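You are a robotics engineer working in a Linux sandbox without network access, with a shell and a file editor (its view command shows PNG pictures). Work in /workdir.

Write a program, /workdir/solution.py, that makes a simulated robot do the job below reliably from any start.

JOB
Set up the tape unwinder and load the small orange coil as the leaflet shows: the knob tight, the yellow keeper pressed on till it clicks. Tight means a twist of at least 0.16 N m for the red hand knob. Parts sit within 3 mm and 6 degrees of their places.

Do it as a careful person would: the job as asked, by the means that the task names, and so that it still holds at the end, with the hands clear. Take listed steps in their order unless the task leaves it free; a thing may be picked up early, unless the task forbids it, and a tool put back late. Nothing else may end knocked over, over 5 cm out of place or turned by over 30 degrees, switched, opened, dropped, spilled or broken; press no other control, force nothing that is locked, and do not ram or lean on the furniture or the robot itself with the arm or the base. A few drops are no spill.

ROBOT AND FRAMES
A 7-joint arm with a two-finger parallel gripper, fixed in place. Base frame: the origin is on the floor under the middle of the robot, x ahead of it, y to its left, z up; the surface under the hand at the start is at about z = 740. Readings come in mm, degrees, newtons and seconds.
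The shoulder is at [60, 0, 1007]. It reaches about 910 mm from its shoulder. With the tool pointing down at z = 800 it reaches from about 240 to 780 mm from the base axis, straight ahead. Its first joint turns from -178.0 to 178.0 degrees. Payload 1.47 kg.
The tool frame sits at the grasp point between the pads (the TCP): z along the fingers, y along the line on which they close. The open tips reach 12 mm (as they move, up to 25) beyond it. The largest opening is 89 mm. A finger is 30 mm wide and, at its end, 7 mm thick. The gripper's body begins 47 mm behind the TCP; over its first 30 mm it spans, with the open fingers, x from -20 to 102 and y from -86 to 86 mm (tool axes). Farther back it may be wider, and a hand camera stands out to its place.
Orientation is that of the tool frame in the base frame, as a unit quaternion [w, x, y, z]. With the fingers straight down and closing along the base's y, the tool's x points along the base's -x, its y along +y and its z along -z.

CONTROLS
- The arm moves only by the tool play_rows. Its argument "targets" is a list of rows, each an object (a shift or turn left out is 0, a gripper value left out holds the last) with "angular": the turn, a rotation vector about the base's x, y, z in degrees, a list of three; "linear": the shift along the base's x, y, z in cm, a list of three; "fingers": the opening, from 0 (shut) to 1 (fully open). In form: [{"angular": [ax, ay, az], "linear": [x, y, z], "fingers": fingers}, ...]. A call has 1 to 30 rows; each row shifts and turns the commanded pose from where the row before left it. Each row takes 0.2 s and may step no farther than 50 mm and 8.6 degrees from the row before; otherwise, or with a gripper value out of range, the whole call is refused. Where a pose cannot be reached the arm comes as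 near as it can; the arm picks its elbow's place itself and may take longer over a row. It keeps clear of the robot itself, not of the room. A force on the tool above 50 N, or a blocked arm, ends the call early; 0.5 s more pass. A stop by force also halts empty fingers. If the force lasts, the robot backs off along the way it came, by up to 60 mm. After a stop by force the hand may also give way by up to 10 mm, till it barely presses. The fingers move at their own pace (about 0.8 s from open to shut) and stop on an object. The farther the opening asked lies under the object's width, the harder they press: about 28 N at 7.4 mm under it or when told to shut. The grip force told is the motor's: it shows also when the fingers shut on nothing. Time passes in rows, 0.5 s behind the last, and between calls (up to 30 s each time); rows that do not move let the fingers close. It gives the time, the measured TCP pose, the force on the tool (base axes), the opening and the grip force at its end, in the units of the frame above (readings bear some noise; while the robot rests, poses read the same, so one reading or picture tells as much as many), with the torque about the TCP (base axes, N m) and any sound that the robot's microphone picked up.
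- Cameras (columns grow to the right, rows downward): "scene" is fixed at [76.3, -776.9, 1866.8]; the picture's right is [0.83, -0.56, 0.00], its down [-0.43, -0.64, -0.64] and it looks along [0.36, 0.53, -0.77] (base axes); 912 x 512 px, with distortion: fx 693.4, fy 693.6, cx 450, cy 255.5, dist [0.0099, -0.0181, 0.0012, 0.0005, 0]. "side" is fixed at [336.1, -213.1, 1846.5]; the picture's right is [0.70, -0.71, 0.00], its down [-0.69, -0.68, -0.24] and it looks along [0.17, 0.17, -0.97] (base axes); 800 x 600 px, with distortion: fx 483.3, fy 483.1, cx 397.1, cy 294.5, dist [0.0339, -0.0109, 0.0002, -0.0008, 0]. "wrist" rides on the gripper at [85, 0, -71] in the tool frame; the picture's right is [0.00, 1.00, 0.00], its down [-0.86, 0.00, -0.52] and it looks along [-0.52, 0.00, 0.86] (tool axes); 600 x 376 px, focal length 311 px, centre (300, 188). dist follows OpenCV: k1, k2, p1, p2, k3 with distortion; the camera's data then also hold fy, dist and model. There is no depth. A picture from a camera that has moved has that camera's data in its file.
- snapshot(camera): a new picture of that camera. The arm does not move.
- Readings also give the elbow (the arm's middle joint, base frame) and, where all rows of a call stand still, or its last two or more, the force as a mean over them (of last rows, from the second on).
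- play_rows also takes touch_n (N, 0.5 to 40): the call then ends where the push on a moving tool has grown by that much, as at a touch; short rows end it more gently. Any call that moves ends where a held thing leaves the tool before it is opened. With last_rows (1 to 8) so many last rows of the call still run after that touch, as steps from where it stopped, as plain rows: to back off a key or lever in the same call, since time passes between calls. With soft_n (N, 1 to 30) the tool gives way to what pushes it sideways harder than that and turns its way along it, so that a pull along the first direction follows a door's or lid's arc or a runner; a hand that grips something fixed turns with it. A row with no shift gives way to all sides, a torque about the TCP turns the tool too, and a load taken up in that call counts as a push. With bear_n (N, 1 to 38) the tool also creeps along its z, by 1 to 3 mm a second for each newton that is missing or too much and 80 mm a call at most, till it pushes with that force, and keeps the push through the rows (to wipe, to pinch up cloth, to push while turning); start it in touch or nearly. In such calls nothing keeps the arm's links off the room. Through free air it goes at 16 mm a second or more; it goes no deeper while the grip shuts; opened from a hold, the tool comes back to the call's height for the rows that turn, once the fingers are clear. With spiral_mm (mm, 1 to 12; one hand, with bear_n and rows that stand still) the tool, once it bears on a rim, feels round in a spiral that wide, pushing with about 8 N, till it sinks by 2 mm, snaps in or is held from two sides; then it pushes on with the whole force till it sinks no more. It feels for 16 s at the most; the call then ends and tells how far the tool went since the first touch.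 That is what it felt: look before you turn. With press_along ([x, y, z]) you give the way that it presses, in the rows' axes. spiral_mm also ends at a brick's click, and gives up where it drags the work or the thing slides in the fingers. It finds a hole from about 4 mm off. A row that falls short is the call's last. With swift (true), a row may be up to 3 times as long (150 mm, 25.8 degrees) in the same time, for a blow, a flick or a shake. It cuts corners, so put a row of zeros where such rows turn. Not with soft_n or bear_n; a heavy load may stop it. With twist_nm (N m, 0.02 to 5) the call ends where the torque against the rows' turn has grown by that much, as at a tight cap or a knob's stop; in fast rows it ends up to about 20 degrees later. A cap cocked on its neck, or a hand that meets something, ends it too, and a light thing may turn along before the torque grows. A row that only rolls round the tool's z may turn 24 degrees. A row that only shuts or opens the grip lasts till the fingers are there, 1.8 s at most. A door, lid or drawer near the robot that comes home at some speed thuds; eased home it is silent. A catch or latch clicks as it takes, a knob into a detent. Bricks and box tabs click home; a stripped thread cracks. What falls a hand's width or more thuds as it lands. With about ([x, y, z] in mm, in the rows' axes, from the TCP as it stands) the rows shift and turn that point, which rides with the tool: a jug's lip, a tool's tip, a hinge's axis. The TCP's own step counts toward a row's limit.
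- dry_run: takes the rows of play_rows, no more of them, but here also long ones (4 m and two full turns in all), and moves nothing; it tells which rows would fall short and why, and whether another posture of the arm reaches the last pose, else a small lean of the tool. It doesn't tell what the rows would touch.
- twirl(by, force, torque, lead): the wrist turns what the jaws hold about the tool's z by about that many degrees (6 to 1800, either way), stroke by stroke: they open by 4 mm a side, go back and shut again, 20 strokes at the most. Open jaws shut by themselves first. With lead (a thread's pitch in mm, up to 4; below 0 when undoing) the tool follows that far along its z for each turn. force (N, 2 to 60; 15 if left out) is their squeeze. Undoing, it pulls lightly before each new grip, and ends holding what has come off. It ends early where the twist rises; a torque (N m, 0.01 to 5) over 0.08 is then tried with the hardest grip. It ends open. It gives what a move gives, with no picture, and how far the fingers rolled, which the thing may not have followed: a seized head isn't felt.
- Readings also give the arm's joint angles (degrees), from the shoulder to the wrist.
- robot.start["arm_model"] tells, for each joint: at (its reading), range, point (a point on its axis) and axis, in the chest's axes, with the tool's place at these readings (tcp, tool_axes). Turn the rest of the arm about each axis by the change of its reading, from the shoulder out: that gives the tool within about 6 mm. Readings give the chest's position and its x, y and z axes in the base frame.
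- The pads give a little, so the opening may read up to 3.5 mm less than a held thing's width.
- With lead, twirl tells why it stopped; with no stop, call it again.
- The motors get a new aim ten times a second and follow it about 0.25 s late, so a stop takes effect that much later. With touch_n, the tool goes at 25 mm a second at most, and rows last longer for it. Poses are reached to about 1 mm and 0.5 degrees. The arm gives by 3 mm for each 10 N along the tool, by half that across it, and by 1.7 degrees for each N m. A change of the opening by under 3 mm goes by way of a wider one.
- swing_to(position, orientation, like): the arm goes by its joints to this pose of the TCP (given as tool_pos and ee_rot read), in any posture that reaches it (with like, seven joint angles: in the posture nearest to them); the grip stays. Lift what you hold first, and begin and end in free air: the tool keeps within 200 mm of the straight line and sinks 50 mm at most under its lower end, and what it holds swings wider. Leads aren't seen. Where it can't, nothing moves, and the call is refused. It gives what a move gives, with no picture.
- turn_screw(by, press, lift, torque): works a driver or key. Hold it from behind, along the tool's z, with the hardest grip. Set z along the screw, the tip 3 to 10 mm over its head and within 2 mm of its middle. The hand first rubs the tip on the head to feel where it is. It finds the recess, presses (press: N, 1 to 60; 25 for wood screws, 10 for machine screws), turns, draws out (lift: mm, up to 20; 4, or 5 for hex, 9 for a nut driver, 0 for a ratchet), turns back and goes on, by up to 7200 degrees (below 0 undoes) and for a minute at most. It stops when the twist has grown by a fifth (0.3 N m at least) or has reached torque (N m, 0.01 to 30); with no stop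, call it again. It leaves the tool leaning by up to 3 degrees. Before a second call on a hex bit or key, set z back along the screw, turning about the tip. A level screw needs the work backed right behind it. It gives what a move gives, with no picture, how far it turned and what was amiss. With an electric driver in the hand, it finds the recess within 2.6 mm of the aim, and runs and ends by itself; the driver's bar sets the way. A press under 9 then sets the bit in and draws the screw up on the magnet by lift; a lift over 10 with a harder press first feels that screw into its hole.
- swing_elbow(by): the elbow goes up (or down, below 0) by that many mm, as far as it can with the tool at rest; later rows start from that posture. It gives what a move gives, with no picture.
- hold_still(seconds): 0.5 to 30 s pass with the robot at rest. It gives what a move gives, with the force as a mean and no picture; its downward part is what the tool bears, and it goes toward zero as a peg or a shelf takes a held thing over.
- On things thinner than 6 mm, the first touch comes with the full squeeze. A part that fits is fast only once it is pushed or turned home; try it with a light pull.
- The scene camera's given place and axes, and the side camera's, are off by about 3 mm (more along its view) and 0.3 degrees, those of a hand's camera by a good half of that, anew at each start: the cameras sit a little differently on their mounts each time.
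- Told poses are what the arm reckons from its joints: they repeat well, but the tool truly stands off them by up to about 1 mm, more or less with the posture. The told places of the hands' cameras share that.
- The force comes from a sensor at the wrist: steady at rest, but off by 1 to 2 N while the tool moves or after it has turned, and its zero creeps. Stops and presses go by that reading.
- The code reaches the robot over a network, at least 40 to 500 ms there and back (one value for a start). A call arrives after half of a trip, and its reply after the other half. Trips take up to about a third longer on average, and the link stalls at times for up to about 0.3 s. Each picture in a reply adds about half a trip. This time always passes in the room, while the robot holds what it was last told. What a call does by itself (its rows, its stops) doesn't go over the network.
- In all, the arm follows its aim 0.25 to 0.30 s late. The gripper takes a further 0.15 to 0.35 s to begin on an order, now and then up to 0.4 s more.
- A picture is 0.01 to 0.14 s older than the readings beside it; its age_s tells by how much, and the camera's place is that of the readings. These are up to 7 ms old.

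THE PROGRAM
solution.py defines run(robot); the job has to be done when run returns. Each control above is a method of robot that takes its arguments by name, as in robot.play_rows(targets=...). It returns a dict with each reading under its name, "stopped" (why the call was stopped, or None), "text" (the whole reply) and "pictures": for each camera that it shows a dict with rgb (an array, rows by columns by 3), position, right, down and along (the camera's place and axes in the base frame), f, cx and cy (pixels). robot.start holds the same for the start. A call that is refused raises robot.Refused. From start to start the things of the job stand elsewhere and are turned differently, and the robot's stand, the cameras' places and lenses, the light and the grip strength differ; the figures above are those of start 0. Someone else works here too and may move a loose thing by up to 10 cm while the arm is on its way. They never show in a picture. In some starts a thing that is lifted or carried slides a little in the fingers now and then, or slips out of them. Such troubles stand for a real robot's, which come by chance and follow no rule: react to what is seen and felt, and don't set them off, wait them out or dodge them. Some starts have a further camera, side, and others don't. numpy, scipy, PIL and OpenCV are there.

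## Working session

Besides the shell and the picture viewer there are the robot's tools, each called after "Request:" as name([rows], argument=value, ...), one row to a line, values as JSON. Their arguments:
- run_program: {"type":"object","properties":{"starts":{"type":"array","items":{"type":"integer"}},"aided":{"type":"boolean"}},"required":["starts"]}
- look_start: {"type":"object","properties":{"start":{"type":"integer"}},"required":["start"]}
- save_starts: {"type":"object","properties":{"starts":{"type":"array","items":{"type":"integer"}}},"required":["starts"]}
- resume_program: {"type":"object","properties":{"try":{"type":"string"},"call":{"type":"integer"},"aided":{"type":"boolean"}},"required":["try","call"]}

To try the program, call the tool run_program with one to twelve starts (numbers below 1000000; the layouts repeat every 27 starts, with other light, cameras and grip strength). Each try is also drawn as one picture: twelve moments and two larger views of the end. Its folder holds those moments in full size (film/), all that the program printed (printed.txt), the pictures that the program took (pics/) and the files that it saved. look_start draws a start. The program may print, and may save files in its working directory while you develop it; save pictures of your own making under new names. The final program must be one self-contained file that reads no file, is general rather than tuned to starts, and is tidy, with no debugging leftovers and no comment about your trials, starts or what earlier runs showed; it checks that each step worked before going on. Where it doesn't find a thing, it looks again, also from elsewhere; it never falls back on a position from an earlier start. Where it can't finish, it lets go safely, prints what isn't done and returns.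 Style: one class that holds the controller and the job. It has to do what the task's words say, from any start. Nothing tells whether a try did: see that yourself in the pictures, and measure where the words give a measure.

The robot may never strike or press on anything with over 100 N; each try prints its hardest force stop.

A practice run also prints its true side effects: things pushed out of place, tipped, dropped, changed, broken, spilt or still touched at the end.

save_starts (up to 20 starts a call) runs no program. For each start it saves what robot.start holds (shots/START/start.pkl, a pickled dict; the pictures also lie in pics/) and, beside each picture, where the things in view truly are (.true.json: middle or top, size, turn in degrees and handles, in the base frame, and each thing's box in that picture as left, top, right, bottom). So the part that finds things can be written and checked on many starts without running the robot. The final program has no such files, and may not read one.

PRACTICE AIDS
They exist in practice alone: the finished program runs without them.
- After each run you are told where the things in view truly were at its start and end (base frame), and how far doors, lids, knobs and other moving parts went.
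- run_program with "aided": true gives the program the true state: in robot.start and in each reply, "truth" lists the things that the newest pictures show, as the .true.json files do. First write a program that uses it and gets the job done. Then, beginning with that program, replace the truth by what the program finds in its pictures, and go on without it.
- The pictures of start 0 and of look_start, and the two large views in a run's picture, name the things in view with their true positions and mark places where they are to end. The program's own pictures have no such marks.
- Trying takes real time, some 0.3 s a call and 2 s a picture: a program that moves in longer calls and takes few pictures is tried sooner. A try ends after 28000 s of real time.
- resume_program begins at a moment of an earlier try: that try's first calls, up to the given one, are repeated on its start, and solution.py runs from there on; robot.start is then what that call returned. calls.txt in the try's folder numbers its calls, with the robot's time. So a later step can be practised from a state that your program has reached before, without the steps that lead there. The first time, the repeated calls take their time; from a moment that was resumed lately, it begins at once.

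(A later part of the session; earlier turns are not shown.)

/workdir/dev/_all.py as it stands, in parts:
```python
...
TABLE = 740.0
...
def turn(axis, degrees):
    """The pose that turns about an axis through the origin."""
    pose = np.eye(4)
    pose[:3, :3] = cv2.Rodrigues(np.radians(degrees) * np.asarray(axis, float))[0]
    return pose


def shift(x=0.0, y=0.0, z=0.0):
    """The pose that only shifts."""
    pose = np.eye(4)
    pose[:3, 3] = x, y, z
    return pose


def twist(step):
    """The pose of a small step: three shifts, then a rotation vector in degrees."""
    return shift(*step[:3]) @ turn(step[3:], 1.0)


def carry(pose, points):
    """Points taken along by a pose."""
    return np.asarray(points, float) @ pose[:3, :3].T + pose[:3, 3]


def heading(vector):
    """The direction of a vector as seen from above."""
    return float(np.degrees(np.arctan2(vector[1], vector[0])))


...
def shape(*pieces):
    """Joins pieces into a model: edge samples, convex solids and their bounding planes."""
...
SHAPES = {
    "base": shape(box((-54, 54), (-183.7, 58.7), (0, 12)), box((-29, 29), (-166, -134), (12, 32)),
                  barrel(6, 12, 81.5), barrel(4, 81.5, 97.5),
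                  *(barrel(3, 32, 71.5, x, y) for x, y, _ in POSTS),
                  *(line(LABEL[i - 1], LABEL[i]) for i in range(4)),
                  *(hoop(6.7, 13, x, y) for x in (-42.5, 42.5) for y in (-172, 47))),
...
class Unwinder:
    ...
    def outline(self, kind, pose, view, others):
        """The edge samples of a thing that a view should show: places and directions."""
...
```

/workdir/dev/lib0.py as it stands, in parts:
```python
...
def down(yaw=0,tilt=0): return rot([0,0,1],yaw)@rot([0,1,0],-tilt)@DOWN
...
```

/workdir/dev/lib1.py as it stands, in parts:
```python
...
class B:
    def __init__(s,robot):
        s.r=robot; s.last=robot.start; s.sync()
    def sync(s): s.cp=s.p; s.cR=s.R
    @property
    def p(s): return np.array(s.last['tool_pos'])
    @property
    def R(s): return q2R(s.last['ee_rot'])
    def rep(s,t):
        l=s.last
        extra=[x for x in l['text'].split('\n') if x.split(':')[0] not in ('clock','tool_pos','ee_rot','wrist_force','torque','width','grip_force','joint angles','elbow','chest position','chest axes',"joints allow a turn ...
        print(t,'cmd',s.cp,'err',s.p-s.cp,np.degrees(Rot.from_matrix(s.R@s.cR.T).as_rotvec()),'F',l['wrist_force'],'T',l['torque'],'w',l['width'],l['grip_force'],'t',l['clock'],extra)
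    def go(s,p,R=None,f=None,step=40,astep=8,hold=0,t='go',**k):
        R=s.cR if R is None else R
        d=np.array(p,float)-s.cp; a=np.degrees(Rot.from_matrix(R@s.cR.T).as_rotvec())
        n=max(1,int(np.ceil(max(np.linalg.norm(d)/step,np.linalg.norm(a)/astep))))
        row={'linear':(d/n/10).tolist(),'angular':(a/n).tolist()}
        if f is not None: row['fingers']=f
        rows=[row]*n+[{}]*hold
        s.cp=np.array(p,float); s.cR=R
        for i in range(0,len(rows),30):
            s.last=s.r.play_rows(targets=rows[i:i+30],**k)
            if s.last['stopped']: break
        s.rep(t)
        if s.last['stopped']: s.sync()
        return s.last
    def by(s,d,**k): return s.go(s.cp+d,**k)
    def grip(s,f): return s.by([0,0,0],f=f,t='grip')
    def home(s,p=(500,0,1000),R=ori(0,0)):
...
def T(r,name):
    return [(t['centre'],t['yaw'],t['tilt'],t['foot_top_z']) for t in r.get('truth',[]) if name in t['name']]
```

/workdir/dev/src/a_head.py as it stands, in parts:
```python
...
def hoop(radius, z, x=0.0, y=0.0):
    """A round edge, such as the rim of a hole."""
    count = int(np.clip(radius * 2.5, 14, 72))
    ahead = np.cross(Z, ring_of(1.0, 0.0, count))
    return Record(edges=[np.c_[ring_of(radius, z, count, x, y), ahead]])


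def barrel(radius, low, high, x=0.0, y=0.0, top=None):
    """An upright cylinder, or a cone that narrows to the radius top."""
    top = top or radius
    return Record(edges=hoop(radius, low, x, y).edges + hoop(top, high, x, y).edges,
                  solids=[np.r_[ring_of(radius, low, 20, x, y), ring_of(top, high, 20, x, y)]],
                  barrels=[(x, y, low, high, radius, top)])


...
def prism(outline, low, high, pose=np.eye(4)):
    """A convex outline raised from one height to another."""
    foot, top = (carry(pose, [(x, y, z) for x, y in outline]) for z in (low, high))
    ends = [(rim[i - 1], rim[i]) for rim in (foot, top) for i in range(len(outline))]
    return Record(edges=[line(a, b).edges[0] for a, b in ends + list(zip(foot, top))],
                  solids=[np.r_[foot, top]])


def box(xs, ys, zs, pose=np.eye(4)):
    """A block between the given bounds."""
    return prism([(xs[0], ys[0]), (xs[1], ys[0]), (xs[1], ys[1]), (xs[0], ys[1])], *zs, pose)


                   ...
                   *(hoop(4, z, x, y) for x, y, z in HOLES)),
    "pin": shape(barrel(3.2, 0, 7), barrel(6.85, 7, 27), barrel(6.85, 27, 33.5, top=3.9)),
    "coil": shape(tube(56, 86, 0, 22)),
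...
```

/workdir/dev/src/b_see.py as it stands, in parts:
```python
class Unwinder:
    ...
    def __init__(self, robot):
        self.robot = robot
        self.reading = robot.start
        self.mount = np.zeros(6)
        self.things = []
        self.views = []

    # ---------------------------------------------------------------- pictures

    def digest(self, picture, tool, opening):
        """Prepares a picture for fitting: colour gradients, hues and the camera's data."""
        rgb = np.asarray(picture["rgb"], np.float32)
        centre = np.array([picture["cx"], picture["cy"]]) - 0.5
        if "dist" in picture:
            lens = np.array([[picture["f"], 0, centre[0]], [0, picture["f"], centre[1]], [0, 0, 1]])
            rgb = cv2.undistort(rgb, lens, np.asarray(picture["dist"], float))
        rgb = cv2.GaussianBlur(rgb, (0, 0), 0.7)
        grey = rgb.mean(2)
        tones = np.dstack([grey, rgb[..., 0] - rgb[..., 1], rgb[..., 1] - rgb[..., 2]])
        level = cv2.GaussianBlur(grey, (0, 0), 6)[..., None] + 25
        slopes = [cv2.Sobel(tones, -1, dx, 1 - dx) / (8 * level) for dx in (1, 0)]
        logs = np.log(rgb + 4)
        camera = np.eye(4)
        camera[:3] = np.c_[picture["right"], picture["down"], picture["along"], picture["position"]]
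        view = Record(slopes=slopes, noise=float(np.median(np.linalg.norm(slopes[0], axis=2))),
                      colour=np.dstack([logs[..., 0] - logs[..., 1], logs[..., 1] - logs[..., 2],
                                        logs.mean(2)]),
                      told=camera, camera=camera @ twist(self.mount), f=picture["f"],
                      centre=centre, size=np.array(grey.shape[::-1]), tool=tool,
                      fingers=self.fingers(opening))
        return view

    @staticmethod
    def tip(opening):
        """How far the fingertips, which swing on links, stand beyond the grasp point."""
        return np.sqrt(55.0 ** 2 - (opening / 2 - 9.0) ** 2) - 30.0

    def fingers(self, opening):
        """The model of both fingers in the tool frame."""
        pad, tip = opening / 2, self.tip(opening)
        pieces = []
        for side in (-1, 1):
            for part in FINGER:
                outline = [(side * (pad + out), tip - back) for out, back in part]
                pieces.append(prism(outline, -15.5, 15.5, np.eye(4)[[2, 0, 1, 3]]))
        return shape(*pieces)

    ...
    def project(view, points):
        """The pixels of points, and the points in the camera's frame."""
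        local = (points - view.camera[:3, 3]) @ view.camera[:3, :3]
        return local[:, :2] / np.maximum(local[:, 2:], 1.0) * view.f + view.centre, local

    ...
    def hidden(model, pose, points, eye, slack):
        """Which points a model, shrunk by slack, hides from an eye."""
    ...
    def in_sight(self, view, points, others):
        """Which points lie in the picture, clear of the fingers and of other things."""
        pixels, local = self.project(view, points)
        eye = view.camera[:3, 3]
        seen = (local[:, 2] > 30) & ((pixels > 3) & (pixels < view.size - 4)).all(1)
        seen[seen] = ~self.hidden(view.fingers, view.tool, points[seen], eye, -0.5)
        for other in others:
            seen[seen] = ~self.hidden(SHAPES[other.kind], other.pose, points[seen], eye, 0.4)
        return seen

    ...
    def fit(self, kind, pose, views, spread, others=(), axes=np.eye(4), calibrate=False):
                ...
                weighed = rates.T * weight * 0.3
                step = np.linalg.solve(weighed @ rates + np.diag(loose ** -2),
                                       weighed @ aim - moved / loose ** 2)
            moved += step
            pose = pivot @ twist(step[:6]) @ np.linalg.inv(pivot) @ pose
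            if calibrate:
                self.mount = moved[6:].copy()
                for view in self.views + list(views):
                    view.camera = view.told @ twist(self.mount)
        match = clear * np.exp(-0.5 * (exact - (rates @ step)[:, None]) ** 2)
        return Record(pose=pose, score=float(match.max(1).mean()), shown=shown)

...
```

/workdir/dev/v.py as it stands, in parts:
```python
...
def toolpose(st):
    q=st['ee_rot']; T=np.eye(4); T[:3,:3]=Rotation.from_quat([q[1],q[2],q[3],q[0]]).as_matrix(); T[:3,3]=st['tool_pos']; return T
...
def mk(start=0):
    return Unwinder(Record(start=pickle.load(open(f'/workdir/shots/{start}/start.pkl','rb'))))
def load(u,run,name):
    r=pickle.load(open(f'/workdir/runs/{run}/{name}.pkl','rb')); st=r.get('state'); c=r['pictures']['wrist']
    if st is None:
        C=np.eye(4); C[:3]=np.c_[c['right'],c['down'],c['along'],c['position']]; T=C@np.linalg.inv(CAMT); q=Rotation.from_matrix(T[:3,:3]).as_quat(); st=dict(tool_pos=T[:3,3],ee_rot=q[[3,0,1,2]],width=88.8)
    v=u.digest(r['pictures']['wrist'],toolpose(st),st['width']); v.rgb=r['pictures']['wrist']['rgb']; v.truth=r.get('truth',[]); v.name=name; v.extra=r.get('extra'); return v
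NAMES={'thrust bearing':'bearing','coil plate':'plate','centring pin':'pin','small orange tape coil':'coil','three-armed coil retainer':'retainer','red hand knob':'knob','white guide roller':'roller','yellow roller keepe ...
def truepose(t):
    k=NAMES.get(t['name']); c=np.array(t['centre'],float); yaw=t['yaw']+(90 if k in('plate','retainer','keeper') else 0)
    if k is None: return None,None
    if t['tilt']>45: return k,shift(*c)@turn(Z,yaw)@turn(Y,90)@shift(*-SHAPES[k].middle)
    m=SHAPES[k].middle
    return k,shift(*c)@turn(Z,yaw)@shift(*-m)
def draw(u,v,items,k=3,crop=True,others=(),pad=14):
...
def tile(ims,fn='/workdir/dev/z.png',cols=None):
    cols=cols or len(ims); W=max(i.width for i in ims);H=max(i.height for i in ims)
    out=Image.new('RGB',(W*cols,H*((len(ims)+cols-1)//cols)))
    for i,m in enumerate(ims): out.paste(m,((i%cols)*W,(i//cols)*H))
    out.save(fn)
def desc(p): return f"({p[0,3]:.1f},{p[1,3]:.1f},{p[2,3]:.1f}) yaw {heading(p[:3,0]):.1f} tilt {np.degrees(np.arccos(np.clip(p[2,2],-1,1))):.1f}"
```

View /workdir/dev/z.png

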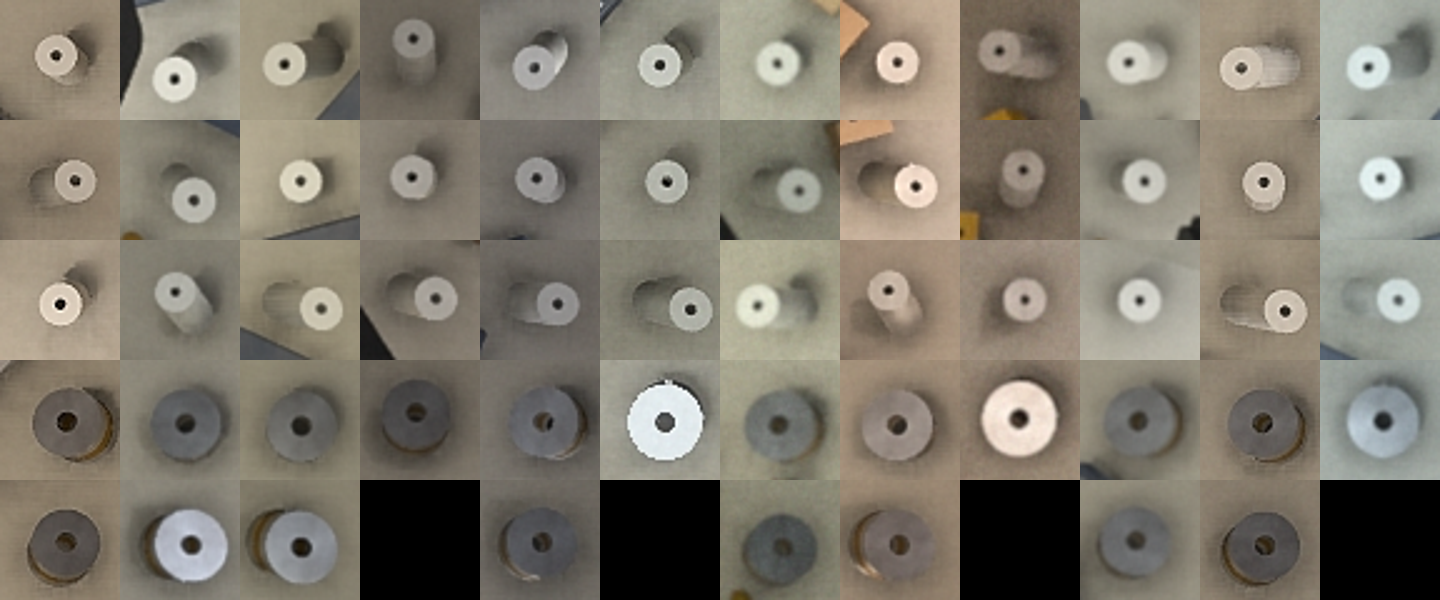

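```bash
cd /workdir/dev; python3 - <<'E'
s=open('src/b_see.py').read()
s=s.replace('''        self.mount = np.zeros(6)
''','''        self.seat = np.linalg.inv(self.tool) @ self.camera_pose(robot.start["pictures"]["wrist"])
        self.mount = np.zeros(6)
''')
s=s.replace('''    def digest(self, picture, tool, opening):
        """Prepares a picture for fitting: colour gradients, hues and the camera's data."""
''','''    @property
    def tool(self):
        """The pose of the tool at the last reading."""
        pose = shift(*self.reading["tool_pos"])
        pose[:3, :3] = Rotation.from_quat(np.roll(self.reading["ee_rot"], -1)).as_matrix()
        return pose

    @staticmethod
    def camera_pose(picture):
        """The pose of a picture's camera, as told."""
        pose = shift(*picture["position"])
        pose[:3, :3] = np.c_[picture["right"], picture["down"], picture["along"]]
        return pose

    def digest(self, picture):
        """Prepares a picture of the hand camera for fitting: gradients, colours and poses."""
''')
i=s.index('        rgb = np.asarray(picture["rgb"]'); j=s.index('    @staticmethod\n    def tip')
s=s[:i]+'''        rgb = cv2.GaussianBlur(np.asarray(picture["rgb"], np.float32), (0, 0), 0.7)
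        grey = rgb.mean(2)
        tones = np.dstack([grey, rgb[..., 0] - rgb[..., 1], rgb[..., 1] - rgb[..., 2]])
        level = cv2.GaussianBlur(grey, (0, 0), 6)[..., None] + 25
        slopes = [cv2.Sobel(tones, -1, dx, 1 - dx) / (8 * level) for dx in (1, 0)]
        logs = np.log(rgb + 4)
        tool = self.camera_pose(picture) @ np.linalg.inv(self.seat)
        tool[:3, 3] = self.reading["tool_pos"]
        return Record(slopes=slopes, noise=float(np.median(np.linalg.norm(slopes[0], axis=2))),
                      colour=np.dstack([-np.diff(logs), logs.mean(2)]),
                      tool=tool, camera=tool @ self.seat @ twist(self.mount),
                      f=picture["f"], centre=np.array([picture["cx"], picture["cy"]]) - 0.5,
                      size=np.array(grey.shape[::-1]), fingers=self.fingers(self.reading["width"]))

'''+s[j:]
s=s.replace("view.camera = view.told @ twist(self.mount)","view.camera = view.tool @ self.seat @ twist(self.mount)")
s=s.replace("        self.views = []\n","        self.views = []\n        self.table_tint = np.zeros(2)\n")
open('src/b_see.py','w').write(s)
s=open('v.py').read()
s=s.replace("v=u.digest(r['pictures']['wrist'],toolpose(st),st['width']);","u.reading=st; v=u.digest(r['pictures']['wrist']);")
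s=s.replace("st=dict(tool_pos=T[:3,3],","st=dict(tool_pos=C[:3,3]-T[:3,:3]@[85,0,-70]-[.37,-.8,-.05],")
open('v.py','w').write(s)
E
cat > src/a_tail.py <<'E'
# The ways in which a thing can rest on the table, as turns of its model.
UPRIGHT, LYING, ON_EDGE, OVER = np.eye(4), turn(Y, 90), turn(X, 90), turn(X, 180)

# How many there are, their colour, the height at which it shows from above, the turn after which
# the model repeats (0: round) and the ways in which it may be found. Big things come first.
KINDS = {
    "base": Record(count=1, colour="blue", level=12, period=360, rests=[UPRIGHT]),
    "plate": Record(count=1, colour="blue", level=8, period=120, rests=[UPRIGHT]),
    "coil": Record(count=1, colour="orange", level=22, period=0, rests=[UPRIGHT]),
    "retainer": Record(count=1, colour="black", level=4, period=120, rests=[UPRIGHT]),
    "strip": Record(count=1, colour="wood", level=14, period=180, rests=[UPRIGHT]),
    "keeper": Record(count=1, colour="yellow", level=14, period=180, rests=[UPRIGHT, ON_EDGE]),
    "knob": Record(count=1, colour="red", level=18, period=60, rests=[UPRIGHT]),
    "bearing": Record(count=1, colour="steel", level=16, period=0, rests=[UPRIGHT]),
    "roller": Record(count=2, colour="white", level=27, period=0, rests=[UPRIGHT, LYING]),
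    "pin": Record(count=3, colour="yellow", level=14, period=0, rests=[UPRIGHT, LYING]),
}

# Colours against the table's: hue and its tolerance, least and greatest strength.
HUES = {"red": (0, 18, 0.35, 9), "orange": (33, 16, 0.3, 9), "wood": (42, 28, 0.09, 0.42),
        "yellow": (77, 20, 0.4, 9), "blue": (-105, 40, 0.09, 0.6)}

# The map of the table: cell size, the corner with the least x and y, and the cells along each.
CELL, MAP_CORNER, MAP_SIZE = 2.0, np.array([100.0, -900.0]), (550, 900)

# The side view of a finger as convex pieces: distance from the pad, distance from the tip.
FINGER = ([(0, 0), (7, 0), (7, 17), (0, 17)], [(0, 17), (12.5, 17), (13, 38), (0, 38)],
          [(0, 38), (15, 38), (34, 59), (34, 70), (0, 59)])
MOUNT_SPREAD = np.array([2.0, 2.0, 3.0, 0.3, 0.3, 0.3])

E
cat > src/c_find.py <<'E'

    # ---------------------------------------------------------------- finding things

    @staticmethod
    def cells(points):
        """The map's column and row at points."""
        return np.rint((np.asarray(points)[..., :2] - MAP_CORNER) / CELL).astype(np.int32)

    def learn_table(self, views):
        """Takes the commonest tint of the pictures as the table's."""
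        tints = np.vstack([view.colour[::4, ::4, :2].reshape(-1, 2) for view in views])
        self.table_tint = np.median(tints, axis=0)
        for _ in range(5):
            near = np.linalg.norm(tints - self.table_tint, axis=1) < 0.04
            self.table_tint = tints[near].mean(0)

    def likeness(self, view, colour):
        """How much each pixel looks like a colour."""
        red, yellow = np.moveaxis(view.colour[..., :2] - self.table_tint, 2, 0)
        strength = np.hypot(red, yellow)
        light = view.colour[..., 2] - np.median(view.colour[..., 2][strength < 0.05])
        if colour == "table":
            return (strength < 0.05) & (light > -0.8)
        if colour == "black":
            return np.clip((-0.7 - light) / 0.3, 0, 1) * (strength < 0.35)
        if colour == "white":
            return np.clip(2 * light - 6 * yellow, -0.3, 1.5) * (strength < 0.15)
        if colour == "steel":
            return np.clip(-10 * yellow + np.maximum(light, 0), -0.3, 1) * (strength < 0.25)
        hue, tolerance, least, most = HUES[colour]
        off = np.abs((np.degrees(np.arctan2(yellow, red)) - hue + 180) % 360 - 180)
        return (off < tolerance) & (strength > least) & (strength < most)

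    def from_above(self, views, colour, level, others):
        """A map of where the views show a colour, at a level above the table."""
        total, count = (np.zeros(MAP_SIZE[::-1], np.float32) for _ in range(2))
        plane = np.array([[CELL, 0, MAP_CORNER[0]], [0, CELL, MAP_CORNER[1]],
                          [0, 0, TABLE + level], [0, 0, 1]])
        for view in views:
            free = np.ones(view.size[::-1], np.float32)
            covers = [(view.fingers, view.tool)] + [(SHAPES[o.kind], o.pose) for o in others]
            for model, pose in covers:
                for solid in model.solids:
                    pixels = np.clip(self.project(view, carry(pose, solid))[0], -2e4, 2e4)
                    cv2.fillConvexPoly(free, cv2.convexHull(pixels.astype(np.int32)), 0.0)
            free = cv2.erode(free, np.ones((5, 5)))
            lens = np.array([[view.f, 0, view.centre[0]], [0, view.f, view.centre[1]], [0, 0, 1]])
            to_pixels = lens @ np.linalg.inv(view.camera)[:3] @ plane
            for layer, image in ((total, free * self.likeness(view, colour)), (count, free)):
                layer += cv2.warpPerspective(image.astype(np.float32), to_pixels, MAP_SIZE,
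                                             flags=cv2.INTER_LINEAR | cv2.WARP_INVERSE_MAP)
        return total / np.maximum(count, 0.5)

    @staticmethod
    def resting(kind, rest):
        """The pose of a thing that rests on the table, over the origin."""
        pose = rest @ shift(0, 0, -SHAPES[kind].middle[2])
        if kind == "base":
            pose = pose @ shift(*-SHAPES[kind].middle[:2])
        return shift(z=TABLE - carry(pose, SHAPES[kind].corners)[:, 2].min()) @ pose

    def guesses(self, kind, rest, shown, count):
        """The poses at which a thing's footprint best matches a map of its colour."""
        model, period = SHAPES[kind], KINDS[kind].period
        if rest is not UPRIGHT or kind == "base":
            period = 180
        elif kind in ("plate", "knob"):
            period = 0
        half = int(model.radius / CELL) + (16 if kind == "retainer" else 6)
        poses = [turn(Z, yaw) @ self.resting(kind, rest) for yaw in range(0, period or 1, 10)]
        matches = []
        for pose in poses:
            inside = np.zeros((2 * half + 1,) * 2, np.float32)
            for solid in model.solids:
                spots = np.rint(carry(pose, solid)[:, :2] / CELL).astype(np.int32) + half
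                cv2.fillConvexPoly(inside, cv2.convexHull(spots), 1.0)
            around = cv2.dilate(inside, np.ones((11, 11))) - cv2.dilate(inside, np.ones((3, 3)))
            matches.append(cv2.filter2D(shown, -1, inside / inside.sum() - around / around.sum()))
        best, result = np.max(matches, axis=0), []
        for _ in range(count):
            _, value, _, (column, row) = cv2.minMaxLoc(best)
            if value < 0.17:
                break
            pose = poses[int(np.argmax([match[row, column] for match in matches]))]
            result.append((value, shift(*MAP_CORNER + CELL * np.array([column, row])) @ pose))
            cv2.circle(best, (column, row), int(0.8 * model.radius / CELL), 0.0, -1)
        return result

    def settle(self, kind, pose, views, slack, others, spins=(0,)):
        """Fits a thing that rests on a level surface, trying some turns about its middle."""
        round_ = KINDS[kind].period == 0 and abs(pose[2, 2]) > 0.9
        swing = 0 if round_ else min(20, np.degrees(slack / SHAPES[kind].radius) + 4)
        centre = shift(*carry(pose, SHAPES[kind].middle))
        fits = [self.fit(kind, centre @ turn(Z, spin) @ np.linalg.inv(centre) @ pose, views,
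                         (slack, slack, 0, 0, 0, swing), others) for spin in spins]
        return max(fits, key=lambda fit: fit.score)

    def detect(self, kind, views, others):
        """All the places where the views show a thing of a kind, the surest first."""
        about, found = KINDS[kind], []
        shown = self.from_above(views, about.colour, about.level, others)
        for rest in about.rests:
            spins = {"base": (0, 180), "plate": range(0, 120, 10), "knob": (0, 20, 40),
                     "pin": (0, 180) if rest is LYING else (0,)}.get(kind, (0,))
            for value, pose in self.guesses(kind, rest, shown, about.count + 3):
                fit = self.settle(kind, pose, views, 7, others, spins)
                fit.value = value
                found.append(fit)
        found.sort(key=lambda fit: -fit.score)
        kept = []
        for fit in found:
            centre = carry(fit.pose, SHAPES[kind].middle)
            if all(np.linalg.norm((centre - carry(k.pose, SHAPES[kind].middle))[:2])
                   > 0.85 * SHAPES[kind].radius for k in kept):
                kept.append(fit)
        return kept
E
cat > t_det.py <<'E'
from v import *
starts=[int(a) for a in sys.argv[1:]] or (2,4,6,8,9,11,16,18,21,22,23,24)
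for s in starts:
    u=mk(s); t0=time.time()
    vs=[load(u,f'012_start{s}',n) for n in('s0','s1','s2')]; cal=[load(u,f'012_start{s}',n) for n in('n0','n1')]; u.views=vs
    tr={(t['name'],tuple(t['centre'])):t for v in vs for t in v.truth}
    u.learn_table(vs); things=[]; out=[]
    for kind in KINDS:
        f=u.detect(kind,vs,things)
        tp=[truepose(t)[1] for t in tr.values() if NAMES.get(t['name'])==kind]
        o=[]
        for i,r in enumerate(f[:KINDS[kind].count+1]):
            d=min([np.linalg.norm(carry(r.pose,SHAPES[kind].middle)-carry(p,SHAPES[kind].middle)) for p in tp] or [-1])
            o.append(f"{r.score*100:.0f}/{r.value*100:.0f}"+('L' if r.pose[2,2]<.5 else '')+(f":{d:.0f}" if d>2.5 else ''))
            if i<KINDS[kind].count and r.score>.3: things.append(Record(kind=kind,pose=r.pose))
        out.append(kind[:3]+f"[{len(tp)}] "+' '.join(o))
        if kind=='base':
            r=u.fit('base',f[0].pose,vs+cal,(3,3,0,0,0,1),calibrate=True); things[0].pose=r.pose
    print(s,' | '.join(out),f"{time.time()-t0:.1f}s")
    pickle.dump((things,u.mount),open(f'/tmp/th{s}.pkl','wb'))
E
python3 t_det.py
```

```text
2 bas[0] 63/91 9/42 | pla[1] 84/99 16/20:959 | coi[1] 82/59 | ret[1] 78/55:28 26/36:341 | str[0] 82/95 29/48 | kee[1] 84/82 36/38:25 | kno[1] 73/91 | bea[1] 75/83 32/52:118 | rol[2] 81/71 75/66 50/47L:317 | pin[3] 68/78 66/83 55/72:253 45/73L 3.9s
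4 bas[0] 50/97 12/44 | pla[1] 81/99 10/47:923 | coi[1] 72/77 | ret[1] 75/56:27 29/25:80 | str[0] 76/96 31/20 | kee[1] 71/95 32/41:25 | kno[1] 68/90 17/35:21 | bea[1] 72/85 27/46:461 | rol[2] 74/65 71/78 64/65L:371 | pin[3] 65/81 65/67 27/44:480 24/44:435 3.3s
6 bas[0] 64/93 13/48 | pla[1] 82/99 15/26:1114 | coi[1] 77/76:3 | ret[1] 78/46:26 22/38:396 | str[0] 81/96 40/53 | kee[1] 77/87:3 32/38:28 | kno[1] 70/90 | bea[1] 68/89 31/49:583 | rol[2] 78/65 74/71 52/51L:335 | pin[3] 67/72 65/80 60/76 40/76:189 3.3s
8 bas[0] 59/91 10/43 | pla[1] 81/99 14/23:885 | coi[1] 80/74 | ret[1] 78/77 25/36:425 | str[0] 77/95 28/50 | kee[1] 76/85 34/38:25 | kno[1] 70/90 | bea[1] 64/88 28/47:464 | rol[2] 82/76 73/60 29/47L:394 | pin[3] 68/79 66/82 64/81 30/41L:345 3.5s
9 bas[0] 55/93 17/48 | pla[1] 79/88 16/28:960 | coi[1] 67/70 | ret[1] 75/52 16/33:1270 | str[0] 74/97 23/50 | kee[1] 68/96 36/46:26 | kno[1] 74/90 32/33:402 | bea[1] 62/94 23/47:267 | rol[2] 76/71 73/68 28/58L:185 | pin[3] 65/81 65/82 51/66 28/49:270 3.4s
11 bas[0] 61/97 12/42 | pla[1] 86/99 | coi[1] 77/72 | ret[1] 75/72 26/37:511 | str[0] 78/96 27/50 | kee[1] 75/92 38/45:26 | kno[1] 70/85 | bea[1] 74/76 31/57:520 | rol[2] 83/65 70/70 42/50L:423 | pin[3] 69/89 67/82 62/60:395 32/39L:336 3.4s
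16 bas[0] 49/96 13/43 | pla[1] 71/99 13/36:932 | coi[1] 72/65 | ret[1] 75/77:28 27/37:376 | str[0] 70/95 26/27 | kee[1] 68/93 30/41:24 | kno[1] 62/90 | bea[1] 63/97 31/52:212 | rol[2] 73/72 68/77 49/55L:270 | pin[3] 47/64:256 38/63L 37/65L 34/36L:252 3.3s
18 bas[0] 56/97 20/36 | pla[1] 79/99:3 22/20:305 | coi[1] 73/75:4 | ret[1] 74/66:4 23/36:385 | str[0] 79/96 46/59 | kee[1] 75/92 39/38:24 | kno[1] 73/84:4 | bea[1] 62/85:4 34/49:207 | rol[2] 80/75:3 70/63:5 45/76L:336 | pin[3] 69/81 65/67 60/78 28/54:401 3.4s
21 bas[0] 41/94 13/45 | pla[1] 65/98 16/30:421 | coi[1] 70/56 | ret[1] 73/84:28 23/38:332 | str[0] 71/95 33/27 | kee[1] 70/84 39/36:26 | kno[1] 63/91 | bea[1] 72/91 19/55:554 | rol[2] 76/79 73/64 26/62L:102 | pin[3] 57/76 56/80 55/76 38/50L:225 3.4s
22 bas[0] 52/93 11/51 | pla[1] 84/99 7/23:992 | coi[1] 79/49 | ret[1] 75/76:30 21/33:472 | str[0] 76/95 23/33 | kee[1] 70/85 38/38:25 | kno[1] 66/92 | bea[1] 64/92 21/45:386 | rol[2] 85/67 75/79 52/56L:374 | pin[3] 55/76 39/56L 34/50:238 27/66L 3.3s
23 bas[0] 63/97 12/43 | pla[1] 81/99 14/18:87 | coi[1] 85/43 | ret[1] 74/70:29 28/35:393 | str[0] 79/95 28/25 | kee[1] 78/85 44/43:25 | kno[1] 77/86 41/33:259 | bea[1] 73/92 18/50:323 | rol[2] 81/68 78/68 32/70L:163 | pin[3] 73/62 69/78 67/82 30/38:430 3.4s
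24 bas[0] 41/92 32/40 | pla[1] 82/99 12/55:973 | coi[1] 68/78 | ret[1] 23/38:361 20/29:314 | str[0] 73/97 39/46 | kee[1] 73/86 10/36L:25 | kno[1] 49/29 17/28:20 | bea[1] 80/70 22/52:873 | rol[2] 71/71 71/59 28/60L:436 | pin[3] 61/66 58/75 56/69 27/30L:20 3.3s
```

```bash
cd /workdir/dev; cat > t_lf.py <<'E'
from v import *
ims=[];ims2=[]
for s in (2,16,22):
    u=mk(s); things,u.mount=pickle.load(open(f'/tmp/th{s}.pkl','rb'))
    vs=[load(u,f'012_start{s}',n) for n in('s0','s1','s2','n0','n1')]
    tr={(t['name'],tuple(t['centre'])):t for v in vs for t in v.truth}
    for t in tr.values():
        k,p=truepose(t)
        if k=='pin' and t['tilt']>45:
            c=shift(*carry(p,SHAPES[k].middle)); r=max((u.settle(k,c@turn(Z,a)@u.resting(k,LYING)@np.eye(4)if 0 else shift(c[0,3],c[1,3],0)@turn(Z,a)@u.resting(k,LYING),vs,5,[]) for a in range(0,360,20)),key=lambda r:r.score)
            print(s,t,desc(r.pose),heading(r.pose[:3,2]),r.score)
            for v in sorted([v for v in vs if u.outline(k,r.pose,v,())[2]>.9],key=lambda v:np.linalg.norm(v.camera[:3,3]-r.pose[:3,3]))[:2]: ims.append(draw(u,v,[(k,r.pose)],180,pad=8))
    b=things[0].pose
    if s!=22:
      for v in vs[:3]: ims2.append(draw(u,v,[('leaflet',b@shift(258,-58,0))],1,crop=False))
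tile(ims,'/tmp/a.png');tile(ims2,'/tmp/b.png',3); a,b=Image.open('/tmp/a.png'),Image.open('/tmp/b.png'); o=Image.new('RGB',(1800,a.height+b.height)); o.paste(a,(0,0)); o.paste(b,(0,a.height)); o.save('z.png')
E
python3 t_lf.py
```

```text
2 {'name': 'centring pin', 'centre': [645.0, -295.0, 747.0], 'size': [14.0, 14.0, 34.0], 'yaw': -93.0, 'tilt': 90, 'foot_top_z': [739.0, 755.0]} (662.5,-295.9,746.8) yaw -174.7 tilt 90.0 178.17605535393824 0.45328239586749297
16 {'name': 'centring pin', 'centre': [645.0, -296.0, 747.0], 'size': [14.0, 14.0, 34.0], 'yaw': 92.0, 'tilt': 90, 'foot_top_z': [739.0, 755.0]} (628.7,-295.2,746.8) yaw -178.0 tilt 90.0 1.878398107282846 0.37506403369711344
16 {'name': 'centring pin', 'centre': [600.0, -375.0, 747.0], 'size': [14.0, 14.0, 34.0], 'yaw': -1.0, 'tilt': 90, 'foot_top_z': [739.0, 755.0]} (600.8,-356.9,746.9) yaw 91.5 tilt 90.0 -91.15721317802415 0.3783199521525176
22 {'name': 'centring pin', 'centre': [694.0, -132.0, 747.0], 'size': [14.0, 14.0, 34.0], 'yaw': -93.0, 'tilt': 90, 'foot_top_z': [739.0, 755.0]} (676.6,-131.4,746.9) yaw 177.0 tilt 90.0 -1.5115123868836178 0.38622172942124333
22 {'name': 'centring pin', 'centre': [524.0, -224.0, 747.0], 'size': [14.0, 14.0, 34.0], 'yaw': 90.0, 'tilt': 90, 'foot_top_z': [737.0, 757.0]} (540.1,-223.6,746.8) yaw 170.3 tilt 90.0 178.53891244948917 0.3193996030752908
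```

View /workdir/dev/z.png

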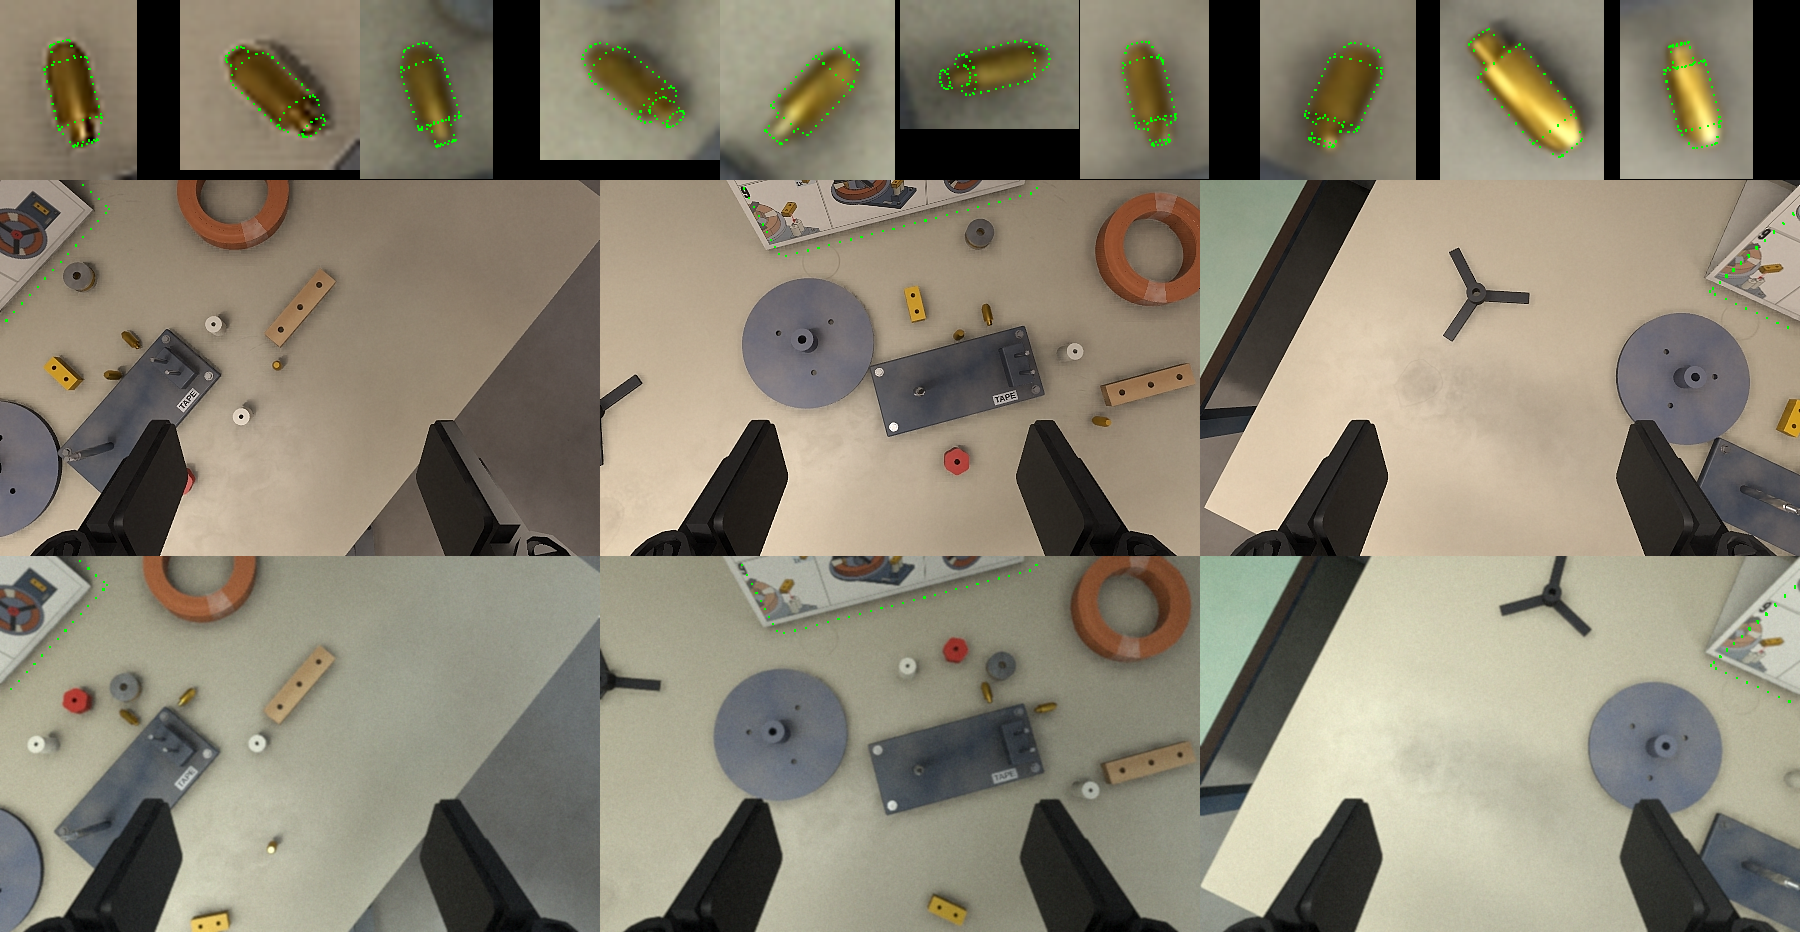

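```bash
cd /workdir/dev; python3 - <<'E'
s=open('src/a_head.py').read()
s=s.replace('''def barrel(radius, low, high, x=0.0, y=0.0, top=None):
    """An upright cylinder, or a cone that narrows to the radius top."""
    top = top or radius
    return Record(edges=hoop(radius, low, x, y).edges + hoop(top, high, x, y).edges,
''','''def barrel(radius, low, high, x=0.0, y=0.0, top=None, rims=(0, 1)):
    """An upright cylinder, or a cone up to the radius top; rims tells which ends show an edge."""
    top = top or radius
    return Record(edges=[hoop((radius, top)[i], (low, high)[i], x, y).edges[0] for i in rims],
''')
s=s.replace('''shape(barrel(3.2, 0, 7), barrel(6.85, 7, 27), barrel(6.85, 27, 33.5, top=3.9)),''','''shape(barrel(3.2, 0, 7, rims=[0]), barrel(6.85, 7, 27, rims=[0]),
                 barrel(6.85, 27, 33.5, top=3.9, rims=[1])),''')
s=s.replace('''HOLES =''','''def cloud(model, spacing):
    """Points all over a model's surface, for testing what it would touch."""
    low, high = model.corners.min(0), model.corners.max(0)
    ticks = [np.linspace(a, b, int((b - a) / spacing) + 2) for a, b in zip(low, high)]
    grid = np.stack(np.meshgrid(*ticks, indexing="ij"), -1)
    inside = np.any([(grid @ p[:, :3].T + p[:, 3]).max(-1) < 0.01 for p in model.planes], axis=0)
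    return np.r_[grid[inside & ~ndimage.binary_erosion(inside)], model.edges[:, :3], model.corners]


HOLES =''')
open('src/a_head.py','w').write(s)
s=open('src/a_tail.py').read()
i=s.index('# The side view')
s=s[:i]+'''# A finger, from its side view: y is the distance from the pad and z that beyond the tip.
FINGER = shape(*(prism(outline, -15.3, 15.3, np.eye(4)[[2, 0, 1, 3]]) for outline in (
    [(0, 0), (7, 0), (7, -17), (0, -17)], [(0, -17), (12.5, -17), (13, -38), (0, -38)],
    [(0, -38), (15, -38), (34, -59), (38, -85), (0, -59)])))
FINGER_POINTS = cloud(FINGER, 4.5)

# The rest of the hand in the tool frame: palm, body, wrist, camera and its bracket.
HAND_POINTS = np.vstack([cloud(shape(piece), spacing) for piece, spacing in (
    (box((-20, 20), (-45, 45), (-80, -45)), 6), (barrel(40, -150, -77), 14),
    (barrel(46, -290, -150), 18), (box((60, 104), (-24, 24), (-110, -58)), 9),
    (box((20, 60), (-24, 24), (-110, -74)), 12))])

DOWN = turn(X, 180)
MOUNT_SPREAD = np.array([2.0, 2.0, 3.0, 0.3, 0.3, 0.3])

'''
open('src/a_tail.py','w').write(s)
s=open('src/b_see.py').read()
i=s.index('    def fingers('); j=s.index('    @staticmethod\n    def project')
s=s[:i]+'''    def fingers(self, tool, opening):
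        """The poses of the two fingers."""
        return [tool @ turn(Z, side) @ shift(0, opening / 2, self.tip(opening)) for side in (0, 180)]

'''+s[j:]
s=s.replace('size=np.array(grey.shape[::-1]), fingers=self.fingers(self.reading["width"]))','size=np.array(grey.shape[::-1]),\n                      fingers=self.fingers(tool, self.reading["width"]))')
s=s.replace('''        seen[seen] = ~self.hidden(view.fingers, view.tool, points[seen], eye, -0.5)
''','''        for finger in view.fingers:
            seen[seen] = ~self.hidden(FINGER, finger, points[seen], eye, -0.5)
''')
open('src/b_see.py','w').write(s)
s=open('src/c_find.py').read()
s=s.replace("covers = [(view.fingers, view.tool)] + [(SHAPES[o.kind], o.pose) for o in others]","covers = [(FINGER, f) for f in view.fingers] + [(SHAPES[o.kind], o.pose) for o in others]")
open('src/c_find.py','w').write(s)
E
cat > src/d_move.py <<'E'

    # ---------------------------------------------------------------- the arm

    def forward(self, joints):
        """The tool's pose at some joint angles, and a point and the axis of each joint."""
        start = self.robot.start
        model, chest = start["arm_model"], np.array(start["chest axes"])
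        pose, places, axes = np.eye(4), [], []
        for angle, point, axis in zip(joints - model["at"], model["point"], model["axis"]):
            point, axis = start["chest position"] + point @ chest, axis @ chest
            places.append(pose[:3, :3] @ point + pose[:3, 3])
            axes.append(pose[:3, :3] @ axis)
            step = turn(axis / np.linalg.norm(axis), angle)
            step[:3, 3] = point - step[:3, :3] @ point
            pose = pose @ step
        return pose @ self.first_pose, np.array(places), np.array(axes)

    @staticmethod
    def difference(start, goal):
        """The shift and the rotation vector from one pose to another."""
        spin = cv2.Rodrigues(goal[:3, :3] @ start[:3, :3].T)[0].ravel()
        return goal[:3, 3] - start[:3, 3], np.degrees(spin)

    def posture(self, goal, seed=None):
        """Joint angles that come nearest to a pose, with the elbow up unless a seed is given."""
        if seed is None:
            bearing = heading(goal[:3, 3] - 200 * goal[:3, 2])
            roll = (bearing - heading(goal[:3, 1]) - 90 + 180) % 360 - 180
            seed = [bearing, 10, 0, 95, 0, 70, roll]
        joints = np.array(seed, float)
        low, high = np.minimum(JOINT_LIMITS[0], joints), np.maximum(JOINT_LIMITS[1], joints)
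        for _ in range(30):
            pose, places, axes = self.forward(joints)
            move, spin = self.difference(pose, goal)
            error = np.r_[move, 4 * spin]
            if np.linalg.norm(error) < 0.5:
                break
            rates = np.c_[np.radians(np.cross(axes, pose[:3, 3] - places)), 4 * axes].T
            rates[:, 2] = 0
            step = rates.T @ np.linalg.solve(rates @ rates.T + 0.02 * np.eye(6), error)
            joints = np.clip(joints + step * min(1, 25 / np.abs(step).max()), low, high)
        return Record(joints=joints, places=places, reached=np.linalg.norm(error) < 1.0)

    def hand_points(self, tool, opening):
        """Points all over the fingers and the hand."""
        return np.vstack([carry(tool, HAND_POINTS)]
                         + [carry(finger, FINGER_POINTS) for finger in self.fingers(tool, opening)])

    def in_the_way(self, points, others, margin):
        """A thing that the points would come too near when lowered into place, or None."""
        for other in others:
            model = SHAPES[other.kind]
            corners = carry(other.pose, model.corners)
            near = points[(points < corners.max(0) + margin).all(1)
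                          & (points[:, :2] > corners[:, :2].min(0) - margin).all(1)]
            if len(near) and self.hidden(model, other.pose, near, near + 500 * Z, -margin).any():
                return other
        return None

    def command(self, control, **arguments):
        """Calls a control of the robot, and notes what was heard and whether a load was lost."""
        self.reading = getattr(self.robot, control)(**arguments)
        self.sounds += [row for row in self.reading["text"].splitlines() if row.startswith("heard")]
        if self.held and self.reading["width"] < self.held.width - 5:
            lost, self.held = self.held.thing, None
            lost.pose, lost.state = self.tool @ shift(z=20), "lost"
            raise RuntimeError(f"the {lost.kind} slipped out of the fingers")
        return self.reading["stopped"]

    def follow(self, poses, pace=45.0, opening=None, **guards):
        """Moves in straight lines through some poses; tells what stopped it, if anything did."""
        rows, last = [], self.tool
        for pose in poses:
            move, spin = self.difference(last, pose)
            count = int(max(np.linalg.norm(move) / pace, np.linalg.norm(spin) / 8.0)) + 1
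            rows += [{"linear": (move / count / 10).tolist(), "angular": (spin / count).tolist()}] * count
            last = pose
        if opening is not None:
            rows[0] = dict(rows[0], fingers=min(opening / 89.0, 1.0))
        for first in range(0, len(rows), 30):
            stopped = self.command("play_rows", targets=rows[first:first + 30], **guards)
            if stopped:
                return stopped
        return None

    def set_fingers(self, opening):
        """Opens the fingers to a width, or shuts them on what is between them."""
        self.command("play_rows", targets=[{"fingers": min(opening / 89.0, 1.0)}])

    def route(self, goal, opening):
        """The lowest clear way to a pose: straight up, across by the joints and straight down."""
        start, joints = self.tool, np.array(self.reading["joint angles"])
        others = [t for t in self.things if t.state not in ("held", "lost")]
        load = self.hand_points(np.eye(4), max(opening, self.reading["width"]))
        if self.held:
            load = np.r_[load, carry(self.held.pose, cloud(SHAPES[self.held.thing.kind], 10))]
        for level in range(70, 400, 25):
            ends = [shift(z=max(0, TABLE + level - carry(pose, load)[:, 2].min())) @ pose
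                    for pose in (start, goal)]
            first, last = self.posture(ends[0], joints).joints, self.posture(ends[1]).joints
            move, spin = self.difference(*ends)
            count = int(max(np.linalg.norm(move) / 28, np.abs(last - first).max() / 5.2)) + 2
            shares = 0.5 - 0.5 * np.cos(np.pi * np.arange(count + 1) / count)
            way = [self.forward(first + share * (last - first))[0] for share in shares]
            sweep = [carry(pose, load) for pose in way]
            if all(points[:, 2].min() > TABLE + 55 and not self.in_the_way(points, others, 18)
                   for points in sweep):
                return way + [goal]
        raise RuntimeError("there is no clear way for the hand")

    def travel(self, goal, opening=None):
        """Takes the hand to a pose in free air, over whatever is on the table."""
        for _ in range(3):
            way = self.route(goal, opening or 0.0)
            if opening is not None and way[0][2, 3] > self.tool[2, 3] + 3:
                self.follow(way[:1])
            stopped = self.follow(way, opening=opening)
            if stopped:
                raise RuntimeError(f"the arm was stopped on its way: {stopped}")
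            if abs(self.reading["joint angles"][2]) > 25:
                self.command("swing_elbow", by=150)
            move, spin = self.difference(self.tool, goal)
            if np.linalg.norm(move) < 6 and np.linalg.norm(spin) < 3:
                return
        raise RuntimeError("the arm does not get to where it has to be")

    def look(self):
        """Takes a picture with the hand camera."""
        return self.digest(self.robot.snapshot(camera="wrist")["pictures"]["wrist"])

    def viewpoint(self, point, distance, tilt, roll=0.0):
        """The tool's pose at which the camera faces a point from a distance."""
        pose = turn(Z, heading(point) + roll) @ turn(Y, -tilt) @ DOWN
        return shift(*point - carry(pose @ self.seat, distance * Z)) @ pose
E
python3 - <<'E'
s=open('/workdir/dev/src/b_see.py').read()
s=s.replace("        self.mount = np.zeros(6)\n","        self.first_pose = self.tool\n        self.mount = np.zeros(6)\n        self.held = None\n        self.sounds = []\n")
open('/workdir/dev/src/b_see.py','w').write(s)
s=open('/workdir/dev/src/a_tail.py').read()
s=s.replace("DOWN = turn","JOINT_LIMITS = np.array([(-170, -110, -170, 15, -130, 10, -140), (170, 110, 170, 146, 130, 150, 140)])\nDOWN = turn")
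open('/workdir/dev/src/a_tail.py','w').write(s)
E
cat > t_ik.py <<'E'
from v import *
u=mk(16); print(len(FINGER_POINTS),len(HAND_POINTS))
t=time.time()
for name,(x,y,z,yaw,tilt) in dict(a=(560,40,800,0,0),b=(400,-300,770,60,0),far=(920,0,770,0,55),far2=(770,0,770,0,0),far3=(850,0,770,0,30),side=(540,80,795,-90,80),side2=(540,0,795,60,80),side3=(540,0,795,30,75),mid=(600,0,770,0,55),near=(300,0,770,0,0),sv=(400,0,1090,0,31),sv2=(700,0,1090,0,31)).items():
    g=shift(x,y,z)@turn(Z,yaw)@turn(Y,-tilt)@DOWN; p=u.posture(g); print(name,p.reached,p.joints.round(0),p.places[5].round(0))
print(time.time()-t)
import os
for f in ['012_start16/s0','012_start16/n1','008_start0/pin_in1']:
    st=pickle.load(open(f'../runs/{f}.pkl','rb'))['state']; u2=mk(int(f.split('start')[1].split('/')[0])); print(np.array(st['joint angles']),u2.difference(u2.forward(np.array(st['joint angles']))[0],toolpose(st)))
E
python3 t_ik.py; grep -h "heard" ../runs/011_start0/printed.txt | cut -c1-420
```

```text
776 2146
a True [  5.  20.   0. 121.  -0.  39.   5.] [ 484.   34. 1047.]
b True [ -41.   17.    0.  132.   -0.   31. -101.] [ 343. -250. 1017.]
far False [ -2.  77.   0.  54. -14.  10.  13.] [666. -16. 856.]
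far2 True [-0. 65.  0. 48. -0. 67.  0.] [ 693.    0. 1017.]
far3 True [-0. 62.  0. 66. -0. 22.  0.] [661.   0. 946.]
side False [ 35.  56.   0.  87. -55. 102. 140.] [502. 312. 902.]
side2 False [ -29.   36.    0.  126.   88.   80. -140.] [ 405. -188.  909.]
side3 False [ -19.   23.    0.  146.  128.   68. -140.] [ 347. -101.  932.]
mid False [   0.   25.    0.  126. -130.   18.  140.] [467.   1. 991.]
near False [  11. -110.    0.  146.   -5.  101.    8.] [ -94.  -16. 1279.]
sv False [  0. -53.   0. 146.  -0.  52.   0.] [ 203.    0. 1285.]
sv2 True [-0.  9.  0. 98. -0. 42.  0.] [ 508.    0. 1262.]
0.04805731773376465
[-64.6 -21.1  12.9 128.3   8.9  37.4  -6.5] (array([-0.78,  0.08, -0.18]), array([0.01, 0.06, 0.05]))
[-26.1   5.2  37.1 118.4  -3.9  57.3   3.2] (array([-0.64, -0.68,  0.08]), array([-0.15, -0.01, -0.06]))
[ 11.8  26.3  -6.9 109.6   4.2  44.2 -11.2] (array([0.19, 0.83, 0.52]), array([ 0.05, -0.14, -0.05]))
go cmd [ 560.3 -109.8  829.6] err [-0.7 -0.8  2.3] [-0.12 -0.23 -0.  ] F [-4.3, -2.6, 4.1] T [0.01, 0.12, 0.03] w 22.0 27.7 t 483.4 ['mean force: [-4.92, -2.32, 4.23]', 'heard: snap']
```

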